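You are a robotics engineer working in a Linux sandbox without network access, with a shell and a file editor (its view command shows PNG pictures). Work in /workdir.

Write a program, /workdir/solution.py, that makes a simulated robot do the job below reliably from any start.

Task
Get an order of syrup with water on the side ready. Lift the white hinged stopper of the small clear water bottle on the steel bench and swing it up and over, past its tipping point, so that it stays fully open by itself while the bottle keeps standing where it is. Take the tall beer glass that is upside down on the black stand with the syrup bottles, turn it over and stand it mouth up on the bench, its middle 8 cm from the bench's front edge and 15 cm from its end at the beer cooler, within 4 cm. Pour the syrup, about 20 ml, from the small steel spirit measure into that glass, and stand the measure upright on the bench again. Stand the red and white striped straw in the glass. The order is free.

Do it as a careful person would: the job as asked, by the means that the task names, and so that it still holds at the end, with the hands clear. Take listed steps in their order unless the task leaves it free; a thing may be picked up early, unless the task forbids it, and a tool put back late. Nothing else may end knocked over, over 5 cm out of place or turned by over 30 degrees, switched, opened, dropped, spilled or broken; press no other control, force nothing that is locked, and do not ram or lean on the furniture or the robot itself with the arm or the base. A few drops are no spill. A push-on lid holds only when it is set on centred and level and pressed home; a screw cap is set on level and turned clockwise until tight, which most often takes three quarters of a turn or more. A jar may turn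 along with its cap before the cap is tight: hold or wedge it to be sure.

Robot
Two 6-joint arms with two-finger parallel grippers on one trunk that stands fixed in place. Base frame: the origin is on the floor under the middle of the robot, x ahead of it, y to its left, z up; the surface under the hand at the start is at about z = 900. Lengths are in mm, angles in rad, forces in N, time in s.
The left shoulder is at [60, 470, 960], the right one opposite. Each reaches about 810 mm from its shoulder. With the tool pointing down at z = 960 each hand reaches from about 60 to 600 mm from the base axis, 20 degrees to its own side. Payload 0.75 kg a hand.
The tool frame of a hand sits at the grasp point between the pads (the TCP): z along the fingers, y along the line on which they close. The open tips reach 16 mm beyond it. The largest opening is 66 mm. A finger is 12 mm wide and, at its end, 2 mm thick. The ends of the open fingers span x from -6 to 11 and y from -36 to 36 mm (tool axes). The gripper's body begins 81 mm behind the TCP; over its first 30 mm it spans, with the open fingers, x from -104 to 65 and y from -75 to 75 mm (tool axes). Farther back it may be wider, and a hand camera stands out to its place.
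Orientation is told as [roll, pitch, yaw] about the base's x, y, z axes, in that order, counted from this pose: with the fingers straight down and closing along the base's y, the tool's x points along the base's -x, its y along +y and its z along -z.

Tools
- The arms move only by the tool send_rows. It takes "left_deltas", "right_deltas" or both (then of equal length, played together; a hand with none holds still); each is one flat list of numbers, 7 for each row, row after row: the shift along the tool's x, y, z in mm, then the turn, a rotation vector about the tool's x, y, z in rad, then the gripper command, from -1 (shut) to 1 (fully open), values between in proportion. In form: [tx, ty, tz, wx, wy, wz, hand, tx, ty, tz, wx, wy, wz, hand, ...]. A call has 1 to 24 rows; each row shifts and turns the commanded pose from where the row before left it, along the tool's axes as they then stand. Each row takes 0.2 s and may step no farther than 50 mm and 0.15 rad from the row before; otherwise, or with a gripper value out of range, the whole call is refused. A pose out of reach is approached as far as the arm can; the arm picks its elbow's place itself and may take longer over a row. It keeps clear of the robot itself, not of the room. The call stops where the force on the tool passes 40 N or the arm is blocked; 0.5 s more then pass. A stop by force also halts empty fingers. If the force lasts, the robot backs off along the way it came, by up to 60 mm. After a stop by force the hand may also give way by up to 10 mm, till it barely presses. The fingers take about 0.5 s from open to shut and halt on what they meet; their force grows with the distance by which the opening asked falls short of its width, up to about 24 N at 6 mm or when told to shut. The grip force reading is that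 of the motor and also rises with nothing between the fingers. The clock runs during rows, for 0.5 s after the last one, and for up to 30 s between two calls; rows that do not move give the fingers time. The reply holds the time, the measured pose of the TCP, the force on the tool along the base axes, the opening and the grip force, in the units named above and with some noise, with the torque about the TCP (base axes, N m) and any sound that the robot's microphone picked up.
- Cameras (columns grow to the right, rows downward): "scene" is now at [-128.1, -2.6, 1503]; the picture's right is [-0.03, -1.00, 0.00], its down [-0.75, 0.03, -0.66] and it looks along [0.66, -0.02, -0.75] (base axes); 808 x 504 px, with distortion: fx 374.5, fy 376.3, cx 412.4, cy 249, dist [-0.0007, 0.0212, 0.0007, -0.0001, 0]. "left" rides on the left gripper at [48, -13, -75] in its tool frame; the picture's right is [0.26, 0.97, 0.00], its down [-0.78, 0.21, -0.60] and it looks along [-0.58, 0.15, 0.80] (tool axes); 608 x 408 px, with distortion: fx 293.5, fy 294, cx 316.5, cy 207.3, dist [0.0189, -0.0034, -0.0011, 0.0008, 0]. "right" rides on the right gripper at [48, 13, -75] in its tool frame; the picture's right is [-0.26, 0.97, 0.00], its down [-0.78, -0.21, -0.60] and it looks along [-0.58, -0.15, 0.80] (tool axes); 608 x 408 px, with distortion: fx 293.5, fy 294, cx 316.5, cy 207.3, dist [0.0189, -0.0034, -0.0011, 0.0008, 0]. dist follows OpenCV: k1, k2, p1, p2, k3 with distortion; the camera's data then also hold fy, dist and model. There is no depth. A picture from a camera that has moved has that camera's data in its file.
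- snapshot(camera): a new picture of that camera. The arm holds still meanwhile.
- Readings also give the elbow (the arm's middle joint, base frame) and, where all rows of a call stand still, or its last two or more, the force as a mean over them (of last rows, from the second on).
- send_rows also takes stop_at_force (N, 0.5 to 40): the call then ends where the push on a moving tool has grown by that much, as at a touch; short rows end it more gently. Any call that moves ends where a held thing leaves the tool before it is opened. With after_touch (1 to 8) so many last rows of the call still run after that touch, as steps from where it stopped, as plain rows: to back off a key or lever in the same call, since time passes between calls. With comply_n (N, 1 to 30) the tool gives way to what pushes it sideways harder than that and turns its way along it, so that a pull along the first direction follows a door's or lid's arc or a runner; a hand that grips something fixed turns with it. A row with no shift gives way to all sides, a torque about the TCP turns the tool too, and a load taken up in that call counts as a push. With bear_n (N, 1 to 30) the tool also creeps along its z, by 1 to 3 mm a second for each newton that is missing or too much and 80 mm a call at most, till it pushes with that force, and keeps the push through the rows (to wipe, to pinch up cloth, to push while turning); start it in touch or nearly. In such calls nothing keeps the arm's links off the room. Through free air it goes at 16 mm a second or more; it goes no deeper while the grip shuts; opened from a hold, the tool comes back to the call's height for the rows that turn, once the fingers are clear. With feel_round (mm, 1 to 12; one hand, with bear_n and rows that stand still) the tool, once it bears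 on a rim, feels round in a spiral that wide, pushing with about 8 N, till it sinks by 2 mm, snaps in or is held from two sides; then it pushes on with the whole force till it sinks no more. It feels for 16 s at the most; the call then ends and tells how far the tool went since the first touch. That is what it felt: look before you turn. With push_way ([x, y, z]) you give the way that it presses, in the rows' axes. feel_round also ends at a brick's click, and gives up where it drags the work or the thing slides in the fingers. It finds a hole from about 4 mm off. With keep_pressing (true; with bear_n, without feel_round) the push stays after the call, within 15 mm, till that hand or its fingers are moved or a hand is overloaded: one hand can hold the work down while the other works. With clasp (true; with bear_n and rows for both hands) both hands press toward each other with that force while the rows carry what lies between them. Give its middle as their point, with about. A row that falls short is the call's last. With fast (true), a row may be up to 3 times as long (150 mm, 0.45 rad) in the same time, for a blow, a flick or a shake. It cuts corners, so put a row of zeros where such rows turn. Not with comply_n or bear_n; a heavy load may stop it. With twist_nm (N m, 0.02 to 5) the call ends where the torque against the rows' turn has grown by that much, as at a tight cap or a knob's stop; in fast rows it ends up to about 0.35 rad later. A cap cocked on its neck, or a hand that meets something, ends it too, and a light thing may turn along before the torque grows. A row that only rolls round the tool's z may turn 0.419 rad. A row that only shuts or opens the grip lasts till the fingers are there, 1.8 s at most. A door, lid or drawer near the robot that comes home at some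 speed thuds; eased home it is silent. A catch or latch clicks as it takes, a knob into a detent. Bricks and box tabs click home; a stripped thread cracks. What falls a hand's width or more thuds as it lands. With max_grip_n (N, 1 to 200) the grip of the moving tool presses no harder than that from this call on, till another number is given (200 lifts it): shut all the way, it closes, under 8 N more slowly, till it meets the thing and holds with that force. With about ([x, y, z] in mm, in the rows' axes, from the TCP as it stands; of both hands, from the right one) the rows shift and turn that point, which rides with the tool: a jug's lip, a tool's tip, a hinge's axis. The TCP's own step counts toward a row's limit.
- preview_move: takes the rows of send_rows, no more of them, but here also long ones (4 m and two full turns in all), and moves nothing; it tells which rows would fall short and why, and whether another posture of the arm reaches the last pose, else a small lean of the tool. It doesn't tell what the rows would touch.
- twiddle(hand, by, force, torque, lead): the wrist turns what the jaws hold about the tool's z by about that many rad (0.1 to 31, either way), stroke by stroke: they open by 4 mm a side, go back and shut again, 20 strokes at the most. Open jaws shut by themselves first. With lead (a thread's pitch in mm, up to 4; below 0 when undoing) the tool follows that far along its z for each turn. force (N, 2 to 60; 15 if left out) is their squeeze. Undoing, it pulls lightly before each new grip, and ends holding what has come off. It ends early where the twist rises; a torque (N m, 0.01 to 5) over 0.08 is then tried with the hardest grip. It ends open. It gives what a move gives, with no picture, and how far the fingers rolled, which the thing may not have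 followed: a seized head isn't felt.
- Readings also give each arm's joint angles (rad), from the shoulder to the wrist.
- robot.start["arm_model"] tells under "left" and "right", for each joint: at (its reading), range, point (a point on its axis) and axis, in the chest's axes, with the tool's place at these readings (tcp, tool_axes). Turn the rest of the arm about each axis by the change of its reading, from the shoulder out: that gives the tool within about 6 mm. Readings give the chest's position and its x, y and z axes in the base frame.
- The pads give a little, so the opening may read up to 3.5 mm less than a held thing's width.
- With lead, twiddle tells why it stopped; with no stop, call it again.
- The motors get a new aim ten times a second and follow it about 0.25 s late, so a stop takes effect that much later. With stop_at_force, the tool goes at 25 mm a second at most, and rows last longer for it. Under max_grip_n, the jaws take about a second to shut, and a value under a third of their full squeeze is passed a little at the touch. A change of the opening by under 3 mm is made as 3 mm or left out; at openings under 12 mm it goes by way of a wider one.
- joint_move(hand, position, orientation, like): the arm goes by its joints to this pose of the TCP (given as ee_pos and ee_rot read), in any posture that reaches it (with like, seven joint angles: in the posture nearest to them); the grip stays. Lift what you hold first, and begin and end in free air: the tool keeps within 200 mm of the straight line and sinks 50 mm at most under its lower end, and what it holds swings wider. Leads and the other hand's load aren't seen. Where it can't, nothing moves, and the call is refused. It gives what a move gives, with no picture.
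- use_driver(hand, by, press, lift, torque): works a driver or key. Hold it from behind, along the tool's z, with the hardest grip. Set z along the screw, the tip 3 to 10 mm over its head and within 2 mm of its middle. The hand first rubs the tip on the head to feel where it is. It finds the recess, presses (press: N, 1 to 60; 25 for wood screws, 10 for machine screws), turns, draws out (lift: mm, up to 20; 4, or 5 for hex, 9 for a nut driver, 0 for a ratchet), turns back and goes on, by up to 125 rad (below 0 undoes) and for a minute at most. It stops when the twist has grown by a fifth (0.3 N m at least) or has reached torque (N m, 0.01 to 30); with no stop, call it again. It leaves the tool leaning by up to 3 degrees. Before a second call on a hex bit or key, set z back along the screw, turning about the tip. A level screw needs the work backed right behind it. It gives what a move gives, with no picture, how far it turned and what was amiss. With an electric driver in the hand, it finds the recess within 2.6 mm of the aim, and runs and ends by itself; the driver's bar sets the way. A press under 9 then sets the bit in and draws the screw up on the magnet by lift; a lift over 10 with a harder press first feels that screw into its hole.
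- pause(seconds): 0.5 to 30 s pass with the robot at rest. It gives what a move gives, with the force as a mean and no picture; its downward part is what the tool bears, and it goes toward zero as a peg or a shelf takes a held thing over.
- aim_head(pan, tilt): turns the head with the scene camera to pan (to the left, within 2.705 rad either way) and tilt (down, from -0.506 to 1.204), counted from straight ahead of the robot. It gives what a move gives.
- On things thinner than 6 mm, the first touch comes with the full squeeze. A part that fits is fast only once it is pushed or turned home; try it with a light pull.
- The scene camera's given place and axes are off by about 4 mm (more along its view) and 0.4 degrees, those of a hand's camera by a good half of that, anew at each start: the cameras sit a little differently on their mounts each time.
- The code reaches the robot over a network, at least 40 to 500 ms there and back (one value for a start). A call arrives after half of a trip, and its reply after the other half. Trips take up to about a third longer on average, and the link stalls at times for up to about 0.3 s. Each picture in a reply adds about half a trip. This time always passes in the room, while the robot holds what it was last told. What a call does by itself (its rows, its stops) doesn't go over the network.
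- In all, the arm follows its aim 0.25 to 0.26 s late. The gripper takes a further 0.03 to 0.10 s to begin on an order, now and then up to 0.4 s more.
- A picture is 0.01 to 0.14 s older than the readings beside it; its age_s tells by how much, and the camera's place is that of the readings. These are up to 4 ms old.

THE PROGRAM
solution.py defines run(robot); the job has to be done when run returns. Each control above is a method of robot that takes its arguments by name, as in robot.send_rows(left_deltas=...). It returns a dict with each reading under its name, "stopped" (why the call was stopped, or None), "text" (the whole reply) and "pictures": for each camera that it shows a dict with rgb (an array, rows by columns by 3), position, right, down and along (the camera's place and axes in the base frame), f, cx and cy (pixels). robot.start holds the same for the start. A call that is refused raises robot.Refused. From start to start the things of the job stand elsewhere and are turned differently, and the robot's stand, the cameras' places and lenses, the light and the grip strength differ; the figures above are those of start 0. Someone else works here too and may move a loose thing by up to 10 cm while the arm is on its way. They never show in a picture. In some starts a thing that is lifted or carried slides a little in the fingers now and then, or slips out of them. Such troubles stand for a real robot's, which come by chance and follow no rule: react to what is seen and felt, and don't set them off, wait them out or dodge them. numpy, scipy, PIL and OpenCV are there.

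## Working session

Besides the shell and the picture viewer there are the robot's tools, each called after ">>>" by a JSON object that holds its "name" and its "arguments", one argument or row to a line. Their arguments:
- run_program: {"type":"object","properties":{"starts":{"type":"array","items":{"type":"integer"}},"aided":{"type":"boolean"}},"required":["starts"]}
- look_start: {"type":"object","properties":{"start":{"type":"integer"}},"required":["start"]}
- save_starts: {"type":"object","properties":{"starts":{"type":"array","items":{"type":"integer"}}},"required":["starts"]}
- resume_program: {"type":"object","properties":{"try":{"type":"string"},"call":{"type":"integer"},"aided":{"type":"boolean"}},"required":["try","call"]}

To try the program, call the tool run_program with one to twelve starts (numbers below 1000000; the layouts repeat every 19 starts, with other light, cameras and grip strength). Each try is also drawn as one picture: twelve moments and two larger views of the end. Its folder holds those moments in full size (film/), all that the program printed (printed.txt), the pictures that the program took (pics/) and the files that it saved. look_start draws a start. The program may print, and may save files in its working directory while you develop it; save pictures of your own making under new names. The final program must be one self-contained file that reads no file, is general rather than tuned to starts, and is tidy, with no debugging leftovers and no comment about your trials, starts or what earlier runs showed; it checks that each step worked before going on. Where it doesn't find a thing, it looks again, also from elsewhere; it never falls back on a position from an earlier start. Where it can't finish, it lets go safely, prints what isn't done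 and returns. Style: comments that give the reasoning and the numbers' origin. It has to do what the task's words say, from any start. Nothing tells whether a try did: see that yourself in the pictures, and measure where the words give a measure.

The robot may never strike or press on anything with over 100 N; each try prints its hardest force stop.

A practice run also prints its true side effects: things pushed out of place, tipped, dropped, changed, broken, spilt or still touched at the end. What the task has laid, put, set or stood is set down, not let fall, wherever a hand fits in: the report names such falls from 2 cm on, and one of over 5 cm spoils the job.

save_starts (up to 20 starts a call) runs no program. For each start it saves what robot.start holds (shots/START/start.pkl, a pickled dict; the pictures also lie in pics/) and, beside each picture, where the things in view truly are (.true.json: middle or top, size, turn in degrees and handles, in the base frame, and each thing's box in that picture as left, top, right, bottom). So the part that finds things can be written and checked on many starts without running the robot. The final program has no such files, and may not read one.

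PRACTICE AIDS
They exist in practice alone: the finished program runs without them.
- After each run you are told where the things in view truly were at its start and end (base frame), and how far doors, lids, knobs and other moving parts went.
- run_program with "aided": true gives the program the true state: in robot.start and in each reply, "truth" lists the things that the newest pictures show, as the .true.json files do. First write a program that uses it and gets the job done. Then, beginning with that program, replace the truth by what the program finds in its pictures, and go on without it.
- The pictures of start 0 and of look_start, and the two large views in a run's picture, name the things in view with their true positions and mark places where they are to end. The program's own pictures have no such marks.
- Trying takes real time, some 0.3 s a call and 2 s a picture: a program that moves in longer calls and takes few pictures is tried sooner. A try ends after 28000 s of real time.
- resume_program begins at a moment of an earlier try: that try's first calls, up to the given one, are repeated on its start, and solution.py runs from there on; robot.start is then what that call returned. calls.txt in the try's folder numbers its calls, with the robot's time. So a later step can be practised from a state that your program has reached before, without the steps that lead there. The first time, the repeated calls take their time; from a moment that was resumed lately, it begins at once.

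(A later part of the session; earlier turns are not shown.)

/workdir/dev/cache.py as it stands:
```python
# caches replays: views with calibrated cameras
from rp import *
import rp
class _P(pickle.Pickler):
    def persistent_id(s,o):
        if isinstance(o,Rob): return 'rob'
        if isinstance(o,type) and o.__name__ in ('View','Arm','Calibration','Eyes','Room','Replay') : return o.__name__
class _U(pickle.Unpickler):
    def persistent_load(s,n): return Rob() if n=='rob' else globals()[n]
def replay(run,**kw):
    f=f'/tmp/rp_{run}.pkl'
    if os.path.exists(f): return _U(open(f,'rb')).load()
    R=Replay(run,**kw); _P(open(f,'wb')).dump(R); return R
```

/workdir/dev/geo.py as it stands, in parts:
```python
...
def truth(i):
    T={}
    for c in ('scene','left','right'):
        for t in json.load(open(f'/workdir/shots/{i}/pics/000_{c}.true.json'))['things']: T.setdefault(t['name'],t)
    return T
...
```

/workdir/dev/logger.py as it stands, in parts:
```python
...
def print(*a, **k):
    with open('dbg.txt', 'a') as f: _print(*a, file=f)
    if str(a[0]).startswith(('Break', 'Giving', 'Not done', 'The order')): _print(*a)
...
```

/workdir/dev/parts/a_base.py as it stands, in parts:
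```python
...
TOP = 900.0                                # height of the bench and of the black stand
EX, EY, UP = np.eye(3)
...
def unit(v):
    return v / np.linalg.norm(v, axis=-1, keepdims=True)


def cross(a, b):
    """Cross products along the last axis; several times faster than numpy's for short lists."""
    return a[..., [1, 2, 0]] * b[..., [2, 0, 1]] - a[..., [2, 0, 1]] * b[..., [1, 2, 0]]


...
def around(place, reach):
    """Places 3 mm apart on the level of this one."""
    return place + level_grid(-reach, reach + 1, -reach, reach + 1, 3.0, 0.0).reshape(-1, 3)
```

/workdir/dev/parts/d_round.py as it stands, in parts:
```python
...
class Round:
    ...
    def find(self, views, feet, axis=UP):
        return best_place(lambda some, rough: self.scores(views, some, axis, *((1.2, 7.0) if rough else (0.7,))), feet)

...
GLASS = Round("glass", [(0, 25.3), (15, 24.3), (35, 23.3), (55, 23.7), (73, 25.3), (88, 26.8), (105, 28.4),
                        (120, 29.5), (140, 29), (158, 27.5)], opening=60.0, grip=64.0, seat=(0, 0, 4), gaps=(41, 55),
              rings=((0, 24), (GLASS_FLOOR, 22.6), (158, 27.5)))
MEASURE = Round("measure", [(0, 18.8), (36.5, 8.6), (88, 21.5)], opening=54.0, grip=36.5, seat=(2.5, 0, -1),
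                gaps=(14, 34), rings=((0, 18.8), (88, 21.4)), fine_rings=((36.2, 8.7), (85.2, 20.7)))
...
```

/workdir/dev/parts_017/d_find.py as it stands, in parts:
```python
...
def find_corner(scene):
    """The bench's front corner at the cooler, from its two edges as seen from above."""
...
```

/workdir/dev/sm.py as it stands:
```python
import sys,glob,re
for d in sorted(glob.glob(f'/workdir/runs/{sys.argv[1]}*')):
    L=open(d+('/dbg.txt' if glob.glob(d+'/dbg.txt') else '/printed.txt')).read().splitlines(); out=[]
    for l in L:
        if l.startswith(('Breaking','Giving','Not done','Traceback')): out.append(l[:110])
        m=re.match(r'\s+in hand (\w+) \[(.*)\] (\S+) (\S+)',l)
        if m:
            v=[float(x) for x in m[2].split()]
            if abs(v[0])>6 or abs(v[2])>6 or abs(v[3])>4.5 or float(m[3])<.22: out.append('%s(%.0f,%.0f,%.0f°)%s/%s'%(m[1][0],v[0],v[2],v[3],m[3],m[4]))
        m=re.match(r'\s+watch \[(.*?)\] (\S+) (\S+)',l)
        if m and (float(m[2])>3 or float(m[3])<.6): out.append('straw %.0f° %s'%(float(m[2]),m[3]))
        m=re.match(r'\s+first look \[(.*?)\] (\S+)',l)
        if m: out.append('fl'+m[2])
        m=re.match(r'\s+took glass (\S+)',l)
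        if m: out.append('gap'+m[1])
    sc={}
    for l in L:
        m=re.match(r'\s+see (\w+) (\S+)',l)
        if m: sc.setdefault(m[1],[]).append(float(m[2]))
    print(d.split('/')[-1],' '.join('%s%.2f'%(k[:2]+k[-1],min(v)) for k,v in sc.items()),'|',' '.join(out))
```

>>> {"name": "run_program", "arguments": {
  "starts": [119,141,121,133],
  "aided": true
}}

```text
start 119: the program ran to its end; ended at 537 s after 255 calls; force stops 0; side effects: none; picture: runs/024_start119/film.png
truly, at the start (base frame, mm): swing stopper middle [448.0, -20.0, 1143.0], turned to 0.0 degrees (shut 0.0, open 125.0); tall beer glass middle [538.0, 451.0, 979.0], turned 75.0 degrees; steel work bench top [620.0, -460.0, 900.0], turned -90.0 degrees; spirit measure middle [338.0, 64.0, 944.0], turned 94.0 degrees; paper straw middle [322.0, -163.0, 903.0], turned -11.0 degrees; black steel stand middle [733.0, 620.0, 450.0], turned -90.0 degrees; faceted tumbler middle [396.0, 601.0, 1021.0], turned -80.0 degrees; chilled water tap handle middle [403.0, 598.0, 1339.0], turned to 0.0 degrees (shut 0.0, open 48.0); paper towel middle [419.0, 638.0, 971.0], its own corners [[346.0, 775.0, 973.0], [346.0, 519.0, 947.0], [492.0, 512.0, 950.0], [492.0, 775.0, 974.0]], 96% lying open; drip tray grid middle [419.0, 651.0, 970.0], turned -90.0 degrees; beer tap handle middle [403.0, 683.0, 1345.0], turned to 0.0 degrees (shut 0.0, open 48.0); syrup bottle cap middle [616.0, 431.0, 1206.0], turned -48.0 degrees; peach syrup bottle middle [616.0, 431.0, 1058.0], turned -48.0 degrees; bar spoon middle [535.0, -360.0, 904.0], turned -90.0 degrees; syrup bottle cap middle [701.0, 432.0, 1206.0], turned -28.0 degrees; braided beer hose middle [402.0, 512.0, 768.0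]
truly, at the end (base frame, mm): swing stopper middle [423.0, -19.0, 1088.0], turned to 125.0 degrees (shut 0.0, open 125.0); tall beer glass middle [342.0, 153.0, 979.0], turned -11.0 degrees; spirit measure middle [339.0, 64.0, 944.0], turned 95.0 degrees; paper straw middle [332.0, 146.0, 1010.0], turned 37.0 degrees; black steel stand middle [733.0, 620.0, 450.0], turned -90.0 degrees; small water bottle middle [450.0, -20.0, 1023.0], turned -91.0 degrees; syrup bottle cap middle [616.0, 431.0, 1206.0], turned -48.0 degrees; card reader cancel key middle [555.0, 206.0, 925.0], slid to -0.0 (shut 0.0, open 2.0); card reader zero key middle [557.0, 190.0, 925.0], slid to -0.0 (shut 0.0, open 2.0); card reader seven key middle [571.0, 208.0, 928.0], slid to -0.0 (shut 0.0, open 2.0); card reader enter key middle [559.0, 173.0, 925.0], slid to -0.0 (shut 0.0, open 2.0); chilled water tap handle middle [403.0, 598.0, 1339.0], turned to 0.0 degrees (shut 0.0, open 48.0); card reader eight key middle [573.0, 192.0, 928.0], slid to -0.0 (shut 0.0, open 2.0); peach syrup bottle middle [616.0, 431.0, 1058.0], turned -48.0 degrees; card reader four key middle [587.0, 211.0, 931.0], slid to -0.0 (shut 0.0, open 2.0); card reader nine key middle [576.0, 176.0, 928.0], slid to -0.0 (shut 0.0, open 2.0)
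truly, parts that move: swing stopper turns from 0 (shut) to 125 (open) degrees: 0 at the start, 0 to 125 on the way, 125 at the end; chilled water tap handle turns from 0 (shut) to 48 (open) degrees: 0 at the start, 0 to 0 on the way, 0 at the end; beer tap handle turns from 0 (shut) to 48 (open) degrees: 0 at the start, 0 to 0 on the way, 0 at the end; water flow lever turns from 0 (shut) to 90 (open) degrees: 80 at the start, 80 to 80 on the way, 80 at the end; card reader cancel key slides from 0 (shut) to 2 (open) mm: -0 at the start, -0 to -0 on the way, -0 at the end; card reader zero key slides from 0 (shut) to 2 (open) mm: -0 at the start, -0 to -0 on the way, -0 at the end; card reader enter key slides from 0 (shut) to 2 (open) mm: -0 at the start, -0 to -0 on the way, -0 at the end; card reader seven key slides from 0 (shut) to 2 (open) mm: -0 at the start, -0 to -0 on the way, -0 at the end
Breaking off stand_glass: the glass isn't where it was.
The order is ready.

start 141: the program ran to its end; ended at 501 s after 198 calls; force stops 0; side effects: none; picture: runs/024_start141/film.png
truly, at the start (base frame, mm): swing stopper middle [498.0, -20.0, 1143.0], turned to 0.0 degrees (shut 0.0, open 125.0); tall beer glass middle [588.0, 451.0, 979.0], turned 75.0 degrees; steel work bench top [670.0, -460.0, 900.0], turned -90.0 degrees; spirit measure middle [502.0, 73.0, 944.0], turned -46.0 degrees; paper straw middle [354.0, -115.0, 903.0], turned -133.0 degrees; black steel stand middle [784.0, 620.0, 450.0], turned -90.0 degrees; water flow lever middle [485.0, 563.0, 1274.0], turned to 80.0 degrees (shut 0.0, open 90.0); faceted tumbler middle [446.0, 601.0, 1021.0], turned -80.0 degrees; chilled water tap handle middle [453.0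, 598.0, 1339.0], turned to 0.0 degrees (shut 0.0, open 48.0); paper towel middle [469.0, 638.0, 971.0], its own corners [[396.0, 775.0, 973.0], [396.0, 519.0, 947.0], [542.0, 512.0, 950.0], [542.0, 775.0, 974.0]], 96% lying open; drip tray grid middle [469.0, 651.0, 970.0], turned -90.0 degrees; beer tap handle middle [453.0, 683.0, 1345.0], turned to 0.0 degrees (shut 0.0, open 48.0); syrup bottle cap middle [666.0, 431.0, 1206.0], turned -48.0 degrees; bar spoon middle [585.0, -360.0, 904.0], turned -90.0 degrees; peach syrup bottle middle [666.0, 431.0, 1058.0], turned -48.0 degrees; braided beer hose middle [452.0, 512.0, 768.0]
truly, at the end (base frame, mm): swing stopper middle [470.0, -18.0, 1088.0], turned to 125.0 degrees (shut 0.0, open 125.0); tall beer glass middle [390.0, 140.0, 979.0], turned 3.0 degrees; spirit measure middle [501.0, 203.0, 944.0], turned -45.0 degrees; paper straw middle [380.0, 133.0, 1010.0], turned -143.0 degrees; black steel stand middle [784.0, 620.0, 450.0], turned -90.0 degrees; small water bottle middle [496.0, -20.0, 1023.0], turned -93.0 degrees; syrup bottle cap middle [666.0, 431.0, 1206.0], turned -48.0 degrees; card reader cancel key middle [605.0, 206.0, 925.0], slid to -0.0 (shut 0.0, open 2.0); card reader zero key middle [607.0, 190.0, 925.0], slid to -0.0 (shut 0.0, open 2.0); card reader seven key middle [621.0, 208.0, 928.0], slid to -0.0 (shut 0.0, open 2.0); card reader enter key middle [609.0, 173.0, 925.0], slid to -0.0 (shut 0.0, open 2.0); chilled water tap handle middle [453.0, 598.0, 1339.0], turned to 0.0 degrees (shut 0.0, open 48.0); card reader eight key middle [623.0, 192.0, 928.0], slid to -0.0 (shut 0.0, open 2.0); peach syrup bottle middle [666.0, 431.0, 1058.0], turned -48.0 degrees; card reader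 four key middle [637.0, 211.0, 931.0], slid to -0.0 (shut 0.0, open 2.0); faceted tumbler middle [446.0, 601.0, 1021.0], turned -80.0 degrees
truly, parts that move: swing stopper turns from 0 (shut) to 125 (open) degrees: 0 at the start, 0 to 125 on the way, 125 at the end; water flow lever turns from 0 (shut) to 90 (open) degrees: 80 at the start, 80 to 80 on the way, 80 at the end; chilled water tap handle turns from 0 (shut) to 48 (open) degrees: 0 at the start, 0 to 0 on the way, 0 at the end; beer tap handle turns from 0 (shut) to 48 (open) degrees: 0 at the start, 0 to 0 on the way, 0 at the end; card reader cancel key slides from 0 (shut) to 2 (open) mm: -0 at the start, -0 to -0 on the way, -0 at the end; card reader zero key slides from 0 (shut) to 2 (open) mm: -0 at the start, -0 to -0 on the way, -0 at the end; card reader enter key slides from 0 (shut) to 2 (open) mm: -0 at the start, -0 to -0 on the way, -0 at the end; card reader seven key slides from 0 (shut) to 2 (open) mm: -0 at the start, -0 to -0 on the way, -0 at the end
The order is ready.

start 121: the program ran to its end; ended at 484 s after 224 calls; force stops 0; side effects: none; picture: runs/024_start121/film.png
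truly, at the start (base frame, mm): swing stopper middle [448.0, 30.0, 1143.0], turned to 0.0 degrees (shut 0.0, open 125.0); tall beer glass middle [538.0, 501.0, 979.0], turned 75.0 degrees; steel work bench top [620.0, -410.0, 900.0], turned -90.0 degrees; spirit measure middle [363.0, 100.0, 944.0], turned -124.0 degrees; paper straw middle [419.0, -93.0, 903.0], turned -167.0 degrees; black steel stand middle [733.0, 670.0, 450.0], turned -90.0 degrees; faceted tumbler middle [396.0, 651.0, 1021.0], turned -80.0 degrees; paper towel middle [419.0, 688.0, 971.0], its own corners [[346.0, 825.0, 973.0], [346.0, 569.0, 947.0], [492.0, 562.0, 950.0], [492.0, 825.0, 974.0]], 96% lying open; syrup bottle cap middle [616.0, 481.0, 1206.0], turned -48.0 degrees; drip tray grid middle [419.0, 701.0, 970.0], turned -90.0 degrees; peach syrup bottle middle [616.0, 481.0, 1058.0], turned -48.0 degrees; bar spoon middle [535.0, -310.0, 904.0], turned -90.0 degrees; syrup bottle cap middle [701.0, 482.0, 1206.0], turned -28.0 degrees; card reader cancel key middle [555.0, 256.0, 925.0], slid to -0.0 (shut 0.0, open 2.0); card reader seven key middle [571.0, 258.0, 928.0], slid to -0.0 (shut 0.0, open 2.0); braided beer hose middle [402.0, 562.0, 768.0]
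truly, at the end (base frame, mm): swing stopper middle [423.0, 29.0, 1088.0], turned to 125.0 degrees (shut 0.0, open 125.0); tall beer glass middle [343.0, 189.0, 979.0], turned -11.0 degrees; spirit measure middle [363.0, 99.0, 944.0], turned -122.0 degrees; paper straw middle [336.0, 180.0, 1010.0], turned -138.0 degrees; black steel stand middle [733.0, 670.0, 450.0], turned -90.0 degrees; small water bottle middle [450.0, 29.0, 1023.0], turned -91.0 degrees; syrup bottle cap middle [616.0, 481.0, 1206.0], turned -48.0 degrees; card reader cancel key middle [555.0, 256.0, 925.0], slid to -0.0 (shut 0.0, open 2.0); card reader zero key middle [557.0, 240.0, 925.0], slid to -0.0 (shut 0.0, open 2.0); card reader seven key middle [571.0, 258.0, 928.0], slid to -0.0 (shut 0.0, open 2.0); chilled water tap handle middle [403.0, 648.0, 1339.0], turned to 0.0 degrees (shut 0.0, open 48.0); card reader enter key middle [559.0, 223.0, 925.0], slid to -0.0 (shut 0.0, open 2.0); card reader eight key middle [573.0, 242.0, 928.0], slid to -0.0 (shut 0.0, open 2.0); peach syrup bottle middle [616.0, 481.0, 1058.0], turned -48.0 degrees; faceted tumbler middle [396.0, 651.0, 1021.0], turned -80.0 degrees; card reader four key middle [587.0, 261.0, 931.0], slid to -0.0 (shut 0.0, open 2.0)
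truly, parts that move: swing stopper turns from 0 (shut) to 125 (open) degrees: 0 at the start, 0 to 125 on the way, 125 at the end; card reader cancel key slides from 0 (shut) to 2 (open) mm: -0 at the start, -0 to -0 on the way, -0 at the end; card reader seven key slides from 0 (shut) to 2 (open) mm: -0 at the start, -0 to -0 on the way, -0 at the end; card reader zero key slides from 0 (shut) to 2 (open) mm: -0 at the start, -0 to -0 on the way, -0 at the end; card reader enter key slides from 0 (shut) to 2 (open) mm: -0 at the start, -0 to -0 on the way, -0 at the end; kitchen scale tare button slides from 0 (shut) to 2 (open) mm: -0 at the start, -0 to -0 on the way, -0 at the end; card reader eight key slides from 0 (shut) to 2 (open) mm: -0 at the start, -0 to -0 on the way, -0 at the end; card reader four key slides from 0 (shut) to 2 (open) mm: -0 at the start, -0 to -0 on the way, -0 at the end
The order is ready.

start 133: the program ran to its end; ended at 696 s after 290 calls; force stops 0; side effects: none; picture: runs/024_start133/film.png
truly, at the start (base frame, mm): swing stopper middle [448.0, -70.0, 1143.0], turned to 0.0 degrees (shut 0.0, open 125.0); tall beer glass middle [538.0, 401.0, 979.0], turned 75.0 degrees; steel work bench top [620.0, -510.0, 900.0], turned -90.0 degrees; spirit measure middle [501.0, 23.0, 944.0], turned -48.0 degrees; paper straw middle [313.0, -32.0, 903.0], turned -31.0 degrees; black steel stand middle [733.0, 570.0, 450.0], turned -90.0 degrees; water flow lever middle [435.0, 513.0, 1274.0], turned to 80.0 degrees (shut 0.0, open 90.0); faceted tumbler middle [396.0, 551.0, 1021.0], turned -80.0 degrees; chilled water tap handle middle [403.0, 548.0, 1339.0], turned to 0.0 degrees (shut 0.0, open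 48.0); paper towel middle [419.0, 588.0, 971.0], its own corners [[346.0, 725.0, 973.0], [346.0, 469.0, 947.0], [492.0, 462.0, 950.0], [492.0, 725.0, 974.0]], 96% lying open; drip tray grid middle [419.0, 601.0, 970.0], turned -90.0 degrees; beer tap handle middle [403.0, 633.0, 1345.0], turned to 0.0 degrees (shut 0.0, open 48.0); syrup bottle cap middle [616.0, 381.0, 1206.0], turned -48.0 degrees; bar spoon middle [535.0, -410.0, 904.0], turned -90.0 degrees; peach syrup bottle middle [616.0, 381.0, 1058.0], turned -48.0 degrees; braided beer hose middle [402.0, 462.0, 768.0]
truly, at the end (base frame, mm): swing stopper middle [423.0, -71.0, 1088.0], turned to 125.0 degrees (shut 0.0, open 125.0); tall beer glass middle [337.0, 88.0, 979.0], turned -27.0 degrees; spirit measure middle [445.0, 151.0, 944.0], turned -38.0 degrees; paper straw middle [331.0, 80.0, 1010.0], turned 49.0 degrees; black steel stand middle [733.0, 570.0, 450.0], turned -90.0 degrees; small water bottle middle [450.0, -71.0, 1023.0], turned -91.0 degrees; syrup bottle cap middle [616.0, 381.0, 1206.0], turned -48.0 degrees; card reader cancel key middle [555.0, 156.0, 925.0], slid to -0.0 (shut 0.0, open 2.0); card reader zero key middle [557.0, 140.0, 925.0], slid to -0.0 (shut 0.0, open 2.0); card reader seven key middle [571.0, 158.0, 928.0], slid to -0.0 (shut 0.0, open 2.0); card reader enter key middle [559.0, 123.0, 925.0], slid to -0.0 (shut 0.0, open 2.0); chilled water tap handle middle [403.0, 548.0, 1339.0], turned to 0.0 degrees (shut 0.0, open 48.0); card reader eight key middle [573.0, 142.0, 928.0], slid to -0.0 (shut 0.0, open 2.0); card reader four key middle [587.0, 161.0, 931.0], slid to -0.0 (shut 0.0, open 2.0); peach syrup bottle middle [616.0, 381.0, 1058.0], turned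 -48.0 degrees; card reader nine key middle [576.0, 126.0, 928.0], slid to -0.0 (shut 0.0, open 2.0)
truly, parts that move: swing stopper turns from 0 (shut) to 125 (open) degrees: 0 at the start, 0 to 125 on the way, 125 at the end; water flow lever turns from 0 (shut) to 90 (open) degrees: 80 at the start, 80 to 80 on the way, 80 at the end; chilled water tap handle turns from 0 (shut) to 48 (open) degrees: 0 at the start, 0 to 0 on the way, 0 at the end; beer tap handle turns from 0 (shut) to 48 (open) degrees: 0 at the start, 0 to 0 on the way, 0 at the end; card reader cancel key slides from 0 (shut) to 2 (open) mm: -0 at the start, -0 to -0 on the way, -0 at the end; card reader zero key slides from 0 (shut) to 2 (open) mm: -0 at the start, -0 to -0 on the way, -0 at the end; card reader enter key slides from 0 (shut) to 2 (open) mm: -0 at the start, -0 to -0 on the way, -0 at the end; card reader seven key slides from 0 (shut) to 2 (open) mm: -0 at the start, -0 to -0 on the way, -0 at the end
Breaking off pour_syrup: there is no clear way to pour.
The order is ready.
```

```bash
cd /workdir/dev; python3 sm.py 024; for s in 119 141 121 133; do echo == $s; grep "STEP\|state\|Break\|spot\|straw again\|touch\|hinge" ../runs/024_start$s/dbg.txt | grep -v "^   touch" | cut -c1-210; done
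```

```text
024_start119 str0.52 mee0.44 stw0.79 gls0.39 | fl0.58 gap48.7 Breaking off stand_glass: the glass isn't where it was. gap44.2 g(10,-10,0°)0.42/0.3
024_start121 str0.59 mee0.46 stw0.69 gls0.42 | fl0.57 gap48.7 gap48.0
024_start133 str0.67 mee0.48 stw0.94 gls0.41 | fl0.6 gap48.6 gap47.3 Breaking off pour_syrup: there is no clear way to pour. gap46.0
024_start141 str0.68 mee0.51 stw0.99 gls0.45 | fl0.57 gap49.0 g(-8,5,-1°)0.46/0.36
== 119
   state 0.0 [ 453.6  -20.1 1109. ] [-1.   -0.07  0.  ] [339.6  63.9 900. ] [ 539.5  452.  1058. ] False (array([ 324.87, -162.28,  903.  ]), array([-0.98,  0.18,  0.  ])) False False set()
STEP open_stopper 89.8
   hinge [0. 0. 0.] 0.67
   hinge [ 0.4 -0.4  0. ] 0.69
   state 88.0 [ 452.5  -16.  1109. ] [-1.   -0.07  0.  ] [339.6  64.3 900. ] [ 539.5  452.  1058. ] False (array([ 324.78, -162.15,  903.  ]), array([-0.98,  0.18,  0.  ])) False False set()
STEP open_stopper 156.3
   hinge [-0.4  0.   0. ] 0.61
   state 124.0 [ 452.1  -16.  1109. ] [-1.   -0.07  0.  ] [339.6  64.3 900. ] [ 539.5  452.  1058. ] False (array([ 324.97, -162.48,  903.  ]), array([-0.98,  0.18,  0.  ])) False False set()
STEP stand_glass 190.6
      spot glass [([-0.0, -1.0, -1.0], 0.67), ([-3.0, -4.0, -5.0], 0.47), ([-3.0, -4.0, -5.0], 0.47), ([-3.0, -4.0, -5.0], 0.47)]
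   state 128.0 [ 452.1  -16.  1109. ] [-1.   -0.07  0.  ] [339.6  64.3 900. ] [357.6 227.4 900. ] True (array([ 327.72, -162.85,  903.  ]), array([-0.98,  0.18,  0.  ])) False False set()
STEP stand_glass 266.7
      spot glass [([11.0, 0.0, -12.0], 0.39), ([10.0, 0.0, -11.0], 0.39), ([12.0, 0.0, -14.0], 0.4), ([12.0, 0.0, -14.0], 0.4)]
Breaking off stand_glass: the glass isn't where it was.
   state 128.0 [ 452.1  -16.  1109. ] [-1.   -0.07  0.  ] [340.   63.9 900. ] [357.6 227.4 900. ] True (array([ 325.09, -162.39,  903.  ]), array([-0.98,  0.18,  0.  ])) False False set()
STEP stand_glass 303.6
      spot glass [([9.0, 1.0, -11.0], 0.38), ([12.0, 0.0, -14.0], 0.4), ([12.0, 0.0, -14.0], 0.4), ([12.0, 0.0, -14.0], 0.4)]
   state 128.0 [ 452.1  -17.5 1109. ] [-1.   -0.07  0.  ] [340.4  64.6 900. ] [344.1 153.9 900. ] True (array([ 327.49, -162.72,  903.  ]), array([-0.98,  0.18,  0.  ])) False False set()
STEP pour_syrup 366.9
      spot measure [([-2.0, -1.0, 0.0], 0.36), ([-1.0, -1.0, 0.0], 0.36), ([-1.0, -1.0, 0.0], 0.36), ([-1.0, -1.0, 0.0], 0.36)]
      spot measure [([-1.0, -1.0, 1.0], 0.38), ([-1.0, -1.0, 0.0], 0.37), ([-1.0, -1.0, 0.0], 0.37), ([-1.0, -1.0, 0.0], 0.37)]
   state 126.0 [ 452.1  -17.5 1109. ] [-1.   -0.07  0.  ] [341.1  64.6 900. ] [344.1 154.3 900. ] True (array([ 327.71, -162.75,  903.  ]), array([-0.98,  0.18,  0.  ])) False True set()
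STEP stand_straw 464.0
   straw again [-1.09 -0.24  0.  ] [-0.98  0.18  0.  ] 1.0
   state 128.0 [ 452.1  -17.5 1109. ] [-1.   -0.07  0.  ] [340.4  63.9 900. ] [344.1 153.9 900. ] True None True True set()
== 141
   state 0.0 [ 502.4  -13.  1109. ] [-1.   -0.07  0.  ] [503.1  80.  900. ] [ 580.3  458.7 1058. ] False (array([ 357.61, -110.66,  903.  ]), array([0.67, 0.74, 0.  ])) False False set()
STEP open_stopper 103.9
   hinge [-0.4  2.3  0. ] 0.75
   hinge [ 0.  -0.4  0. ] 0.75
   state 104.0 [ 497.5   -8.1 1109. ] [-1.   -0.07  0.  ] [502.7  80.  900. ] [ 580.3  458.7 1058. ] False (array([ 357.72, -110.7 ,  903.  ]), array([0.67, 0.74, 0.  ])) False False set()
STEP open_stopper 188.0
   hinge [0. 0. 0.] 0.73
   state 126.0 [ 497.5   -9.6 1109. ] [-1.   -0.07  0.  ] [502.4  80.4 900. ] [ 580.3  458.7 1058. ] False (array([ 357.68, -110.53,  903.  ]), array([0.67, 0.74, 0.  ])) False False set()
STEP stand_glass 224.1
      spot glass [([2.0, 1.0, -1.0], 0.68), ([2.0, 1.0, -1.0], 0.68), ([2.0, 1.0, -1.0], 0.68), ([2.0, 1.0, -1.0], 0.68)]
   state 126.0 [ 497.5   -9.6 1109. ] [-1.   -0.07  0.  ] [502.4  80.  900. ] [389.1 145.6 900. ] True (array([ 358.25, -110.72,  903.  ]), array([0.67, 0.74, 0.  ])) False False set()
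STEP pour_syrup 315.1
      spot measure [([-0.0, 2.0, -2.0], 0.54), ([-0.0, 2.0, -2.0], 0.53), ([-0.0, 2.0, -2.0], 0.53), ([-0.0, 2.0, -2.0], 0.53)]
      spot measure [([-0.0, 1.0, -2.0], 0.51), ([-0.0, 1.0, -2.0], 0.51), ([-0.0, 1.0, -2.0], 0.51), ([-0.0, 1.0, -2.0], 0.51)]
   state 126.0 [ 497.5   -9.6 1109. ] [-1.   -0.07  0.  ] [499.8 209.7 900. ] [389.5 145.3 900. ] True (array([ 358.03, -111.46,  903.  ]), array([0.68, 0.74, 0.  ])) False True set()
STEP stand_straw 420.6
   straw again [1.52 2.77 0.  ] [0.67 0.74 0.  ] 1.0
   state 124.0 [ 497.5   -9.6 1109. ] [-1.   -0.07  0.  ] [499.  210.1 900. ] [389.1 145.3 900. ] True None True True set()
== 121
   state 0.0 [ 454.7   36.3 1109. ] [-0.99 -0.1   0.  ] [365.9 106.  900. ] [ 536.9  509.1 1058. ] False (array([428.51, -87.46, 903.  ]), array([0.97, 0.24, 0.  ])) False False set()
STEP open_stopper 89.2
   hinge [ 1.1 -0.7  0. ] 0.68
   hinge [-0.8 -0.4  0. ] 0.68
   state 100.0 [ 453.5   39.7 1109. ] [-0.99 -0.1   0.  ] [365.9 106.4 900. ] [ 536.9  509.1 1058. ] False (array([428.77, -87.19, 903.  ]), array([0.97, 0.24, 0.  ])) False False set()
STEP open_stopper 157.3
   hinge [-0.8 -0.8  0. ] 0.63
   state 124.0 [ 452.7   37.4 1109. ] [-0.99 -0.1   0.  ] [365.9 106.  900. ] [ 536.9  509.1 1058. ] False (array([427.54, -87.38, 903.  ]), array([0.97, 0.23, 0.  ])) False False set()
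STEP stand_glass 187.0
      spot glass [([1.0, 2.0, -1.0], 0.73), ([2.0, 3.0, 1.0], 0.7), ([-61.0, -46.0, 13.0], 0.29), ([-61.0, -46.0, 13.0], 0.29)]
   state 124.0 [ 454.2   38.9 1109. ] [-0.99 -0.1   0.  ] [365.9 106.  900. ] [356.1 284.5 900. ] True (array([426.16, -87.76, 903.  ]), array([0.97, 0.23, 0.  ])) False False set()
STEP stand_glass 259.6
      spot glass [([1.0, 0.0, -2.0], 0.44), ([1.0, 0.0, -2.0], 0.44), ([0.0, 0.0, -2.0], 0.44), ([0.0, 0.0, -2.0], 0.44)]
   state 124.0 [ 454.2   38.9 1109. ] [-0.99 -0.1   0.  ] [365.9 106.  900. ] [344.9 193.4 900. ] True (array([426.94, -87.48, 903.  ]), array([0.97, 0.23, 0.  ])) False False set()
STEP pour_syrup 320.2
      spot measure [([-1.0, -2.0, 1.0], 0.46), ([-31.0, 77.0, 4.0], 0.3), ([-57.0, -19.0, -2.0], 0.22), ([55.0, -34.0, 2.0], 0.3)]
      spot measure [([-0.0, -1.0, 1.0], 0.47), ([-27.0, 93.0, -4.0], 0.3), ([97.0, -60.0, -2.0], 0.25), ([96.0, -61.0, -2.0], 0.26)]
   state 124.0 [ 454.2   38.9 1109. ] [-0.99 -0.1   0.  ] [366.3 104.5 900. ] [344.9 193.4 900. ] True (array([426.15, -87.69, 903.  ]), array([0.97, 0.23, 0.  ])) False True set()
STEP stand_straw 415.4
   straw again [2.14 0.69 0.  ] [0.97 0.23 0.  ] 1.0
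   state 124.0 [ 454.2   38.9 1109. ] [-0.99 -0.1   0.  ] [365.5 104.5 900. ] [344.9 193.4 900. ] True None True True set()
== 133
   state 0.0 [ 450.9  -72.8 1109. ] [-1.   -0.07  0.  ] [500.7  19.9 900. ] [ 539.8  397.5 1058. ] False (array([314.11, -33.76, 903.  ]), array([-0.85,  0.53,  0.  ])) False False set()
STEP open_stopper 101.1
   hinge [-1.9  0.8  0. ] 0.79
   hinge [0. 0. 0.] 0.79
   state 108.0 [ 449.  -69. 1109.] [-1.   -0.07  0.  ] [500.8  20.6 900. ] [ 539.8  397.5 1058. ] False (array([313.25, -33.19, 903.  ]), array([-0.85,  0.53,  0.  ])) False False set()
STEP open_stopper 174.5
   hinge [ 0.  -1.1  0. ] 0.73
   state 126.0 [ 449.   -70.1 1109. ] [-1.   -0.07  0.  ] [500.8  20.6 900. ] [ 539.8  397.5 1058. ] False (array([313.25, -33.26, 903.  ]), array([-0.85,  0.53,  0.  ])) False False set()
STEP stand_glass 209.3
      spot glass [([1.0, 4.0, 1.0], 0.69), ([43.0, 64.0, 13.0], 0.3), ([43.0, 64.0, 13.0], 0.3), ([43.0, 64.0, 13.0], 0.3)]
   state 126.0 [ 449.   -71.6 1109. ] [-1.   -0.07  0.  ] [501.1  20.3 900. ] [337.6  82.9 900. ] True (array([312.92, -31.76, 903.  ]), array([-0.85,  0.52,  0.  ])) False False set()
STEP pour_syrup 294.0
      spot glass [([2.0, -0.0, -0.0], 0.37), ([70.0, -65.0, -9.0], 0.28), ([6.0, -1.0, -4.0], 0.35), ([6.0, -1.0, -4.0], 0.35)]
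      spot measure [([1.0, -0.0, 1.0], 0.5), ([-21.0, -21.0, 1.0], 0.37), ([-25.0, 32.0, 0.0], 0.33), ([-21.0, -21.0, 1.0], 0.38)]
      spot measure [([0.0, 0.0, 1.0], 0.51), ([-16.0, -23.0, -3.0], 0.26), ([-21.0, -20.0, -2.0], 0.25), ([-14.0, 25.0, -2.0], 0.27)]
Breaking off pour_syrup: there is no clear way to pour.
   state 126.0 [ 449.   -71.6 1109. ] [-1.   -0.07  0.  ] [444.9 149.6 900. ] [ 309.1 -141.8  900. ] True (array([328.98, -46.12, 903.  ]), array([-0.89,  0.46,  0.  ])) False False set()
STEP stand_glass 430.8
      spot glass [([5.0, -1.0, -3.0], 0.53), ([4.0, -1.0, -2.0], 0.53), ([4.0, -1.0, -2.0], 0.53), ([4.0, -1.0, -2.0], 0.53)]
   state 126.0 [ 449.   -71.6 1109. ] [-1.   -0.07  0.  ] [445.3 149.6 900. ] [338.4  87.  900. ] True (array([328.44, -44.84, 903.  ]), array([-0.89,  0.46,  0.  ])) False False set()
STEP pour_syrup 505.2
      spot measure [([0.0, 0.0, 1.0], 0.47), ([-109.0, -47.0, 0.0], 0.26), ([72.0, -12.0, -3.0], 0.22), ([-118.0, -93.0, -3.0], 0.28)]
      spot measure [([0.0, -0.0, 1.0], 0.52), ([9.0, 63.0, 1.0], 0.19), ([-6.0, -1.0, 2.0], 0.22), ([-17.0, 83.0, 6.0], 0.17)]
   state 126.0 [ 449.   -71.6 1109. ] [-1.   -0.07  0.  ] [445.6 149.3 900. ] [338.   86.6 900. ] True (array([328.48, -45.17, 903.  ]), array([-0.89,  0.46,  0.  ])) False True set()
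STEP stand_straw 603.5
   straw again [ 2.2  -2.14  0.  ] [-0.88  0.47  0.  ] 1.0
   state 126.0 [ 449.   -71.6 1109. ] [-1.   -0.07  0.  ] [445.6 149.2 900. ] [338.   86.6 900. ] True None True True set()
```

```bash
cd /workdir/dev; cat > s5.py <<'E'
from cache import *
import io,contextlib
def refine(self, view, foot, axis, k):
    sight = unit(foot + self.height / 2 * axis - view.place)
    aside = unit(cross(sight, axis))
    frame = np.array([1.5 * sight, aside, cross(sight, aside)]); z0=foot[2]
    for blur, cell, count in ((2.0, 1.25, 17), (1.0, 0.5, 7)):
        feet = foot + (np.indices((count,) * 3).reshape(3, -1).T - count // 2) * cell @ frame
        scores = self.scores([view], feet, axis, blur, close=True) - k*(feet[:,2]-z0)**2
        foot = feet[scores.argmax()]
    return foot, scores.max()
for run in sys.argv[1:]:
    with contextlib.redirect_stdout(io.StringIO()): R=replay(run)
    V=R.views; last=None; s=''
    for i,v in enumerate(V):
        if v.tag=='inspect' and v.name=='scene': last=V[i:i+3]
        if v.name=='left' and v.gap is not None and (abs(v.gap-60)<1 or abs(v.gap-54)<1) and v.tag!='inspect':
            th=GLASS if v.gap>57 else MEASURE; c=np.array(last[2].truth['tall beer glass' if th is GLASS else 'spirit measure']['centre'],float)
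            corner=find_corner(R.cal.scene)
            inv=th is GLASS and c[1]>corner[1]; ax=-UP if inv else UP
            foot=th.find([V[i-1]] if inv else last,around(np.r_[c[:2],TOP+158*inv],18),ax)[0]
            s+=' | %s%s'%(v.file[:3],th.name[0])+' '.join('%s%.2f'%(str(np.round(f-foot).astype(int).tolist()).replace(' ',''),sc) for f,sc in [refine(th,v,foot,ax,k) for k in (0,0.001)])
    print(run[2:],s,flush=True)
E
(python3 s5.py 024_start119 024_start121 $(ls ../runs | grep '^020') > /tmp/a1.txt 2>&1 &) ; python3 s5.py 024_start133 $(ls ../runs | grep '^022') > /tmp/a2.txt 2>&1; sleep 20; cat /tmp/a1.txt /tmp/a2.txt
```

```text
4_start119  | 115g[-1,-1,-1]0.68 [-1,-1,-1]0.68 | 154g[11,0,-12]0.39 [-1,0,-1]0.39 | 177g[9,1,-11]0.38 [-1,0,0]0.39 | 213m[-1,-1,1]0.38 [-1,-1,1]0.38
4_start121  | 112g[1,2,-1]0.73 [1,2,-1]0.73 | 149g[1,0,-2]0.44 [0,0,-1]0.44 | 182m[0,-1,1]0.47 [0,-1,1]0.47
0_start0  | 096m[0,-1,1]0.51 [0,-1,1]0.51 | 125g[2,4,2]0.62 [0,2,-1]0.67 | 170m[0,1,1]0.52 [0,1,1]0.52
0_start100  | 092m[1,2,0]0.61 [1,2,0]0.61 | 119g[2,2,-1]0.67 [2,2,-1]0.66 | 157m[0,0,0]0.53 [0,0,0]0.53
0_start107  | 102g[1,1,-2]0.66 [1,1,-2]0.66 | 147m[0,1,-1]0.51 [0,1,-1]0.51
0_start108  | 099g[0,-2,-2]0.66 [0,-2,-1]0.66 | 139m[-1,2,0]0.49 [-1,2,0]0.49
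0_start109  | 095g[3,3,-2]0.65 [3,4,-2]0.64 | 136m[-1,2,0]0.42 [-1,2,0]0.42
0_start110  | 103m[-1,2,0]0.44 [-1,2,0]0.44 | 139g[2,3,-1]0.70 [2,3,-1]0.70 | 175m[-1,2,0]0.52 [-1,2,0]0.52
0_start111  | 095m[-1,0,1]0.52 [-1,0,1]0.52 | 124g[1,1,1]0.65 [0,0,-1]0.67 | 161m[0,1,1]0.49 [0,1,1]0.49
0_start112  | 090m[0,1,0]0.49 [0,1,0]0.49 | 118g[1,2,-3]0.63 [2,4,-1]0.62 | 158m[0,2,0]0.48 [0,2,0]0.48
0_start113  | 097g[2,3,0]0.68 [2,2,-1]0.68 | 138m[-2,1,-1]0.48 [-2,1,-1]0.48
0_start114  | 094m[-1,0,1]0.49 [-1,0,1]0.49 | 121g[1,3,1]0.64 [0,3,0]0.65 | 157m[0,1,1]0.46 [0,1,1]0.46
4_start133  | 112g[2,6,4]0.64 [1,3,1]0.69 | 151g[2,0,0]0.37 [2,0,0]0.37 | 181m[0,0,1]0.51 [0,0,1]0.51 | 219g[5,-1,-3]0.53 [2,0,0]0.54 | 251m[0,1,1]0.51 [0,1,1]0.51
2_start114  | 117m[0,0,1]0.48 [0,0,1]0.48 | 148g[-1,2,0]0.63 [0,2,1]0.63 | 187m[0,1,1]0.50 [0,1,1]0.50
2_start115  | 107g[2,3,0]0.66 [1,2,-2]0.68 | 148m[1,2,0]0.48 [1,2,0]0.48
2_start116  | 095g[2,3,-1]0.69 [2,3,-1]0.69 | 141m[-1,2,-1]0.48 [-1,2,-1]0.48
2_start117  | 093g[4,4,-1]0.63 [4,4,-1]0.63 | 133m[0,1,0]0.41 [0,1,0]0.41
2_start118  | 097g[1,2,-1]0.65 [1,2,-1]0.65 | 136m[0,1,0]0.53 [0,1,0]0.53
2_start119  | 122m[2,2,0]0.54 [2,2,0]0.54 | 150g[1,2,-2]0.68 [1,2,-2]0.68 | 199m[0,1,-1]0.51 [0,1,-1]0.51
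2_start120  | 093g[2,5,-4]0.65 [3,6,-3]0.61 | 136m[-2,1,-1]0.43 [-2,1,-1]0.43
2_start121  | 091g[2,3,0]0.70 [2,3,0]0.70 | 131m[-1,-1,0]0.45 [-1,-1,0]0.45
2_start122  | 096m[-1,1,-2]0.46 [-1,2,-2]0.45 | 126g[3,3,-3]0.67 [4,4,-2]0.66 | 166m[0,1,-1]0.51 [0,1,-1]0.51
2_start123  | 095m[1,1,-1]0.59 [1,1,-1]0.59 | 124g[3,3,-2]0.69 [3,3,-2]0.69 | 164m[0,0,-1]0.52 [0,0,-1]0.52
2_start124  | 104g[3,4,-3]0.64 [3,3,-2]0.64 | 146m[0,1,0]0.54 [0,1,0]0.54
2_start125  | 099g[1,0,-2]0.72 [2,1,-1]0.71 | 144m[-1,1,-1]0.46 [-1,1,-1]0.45
```

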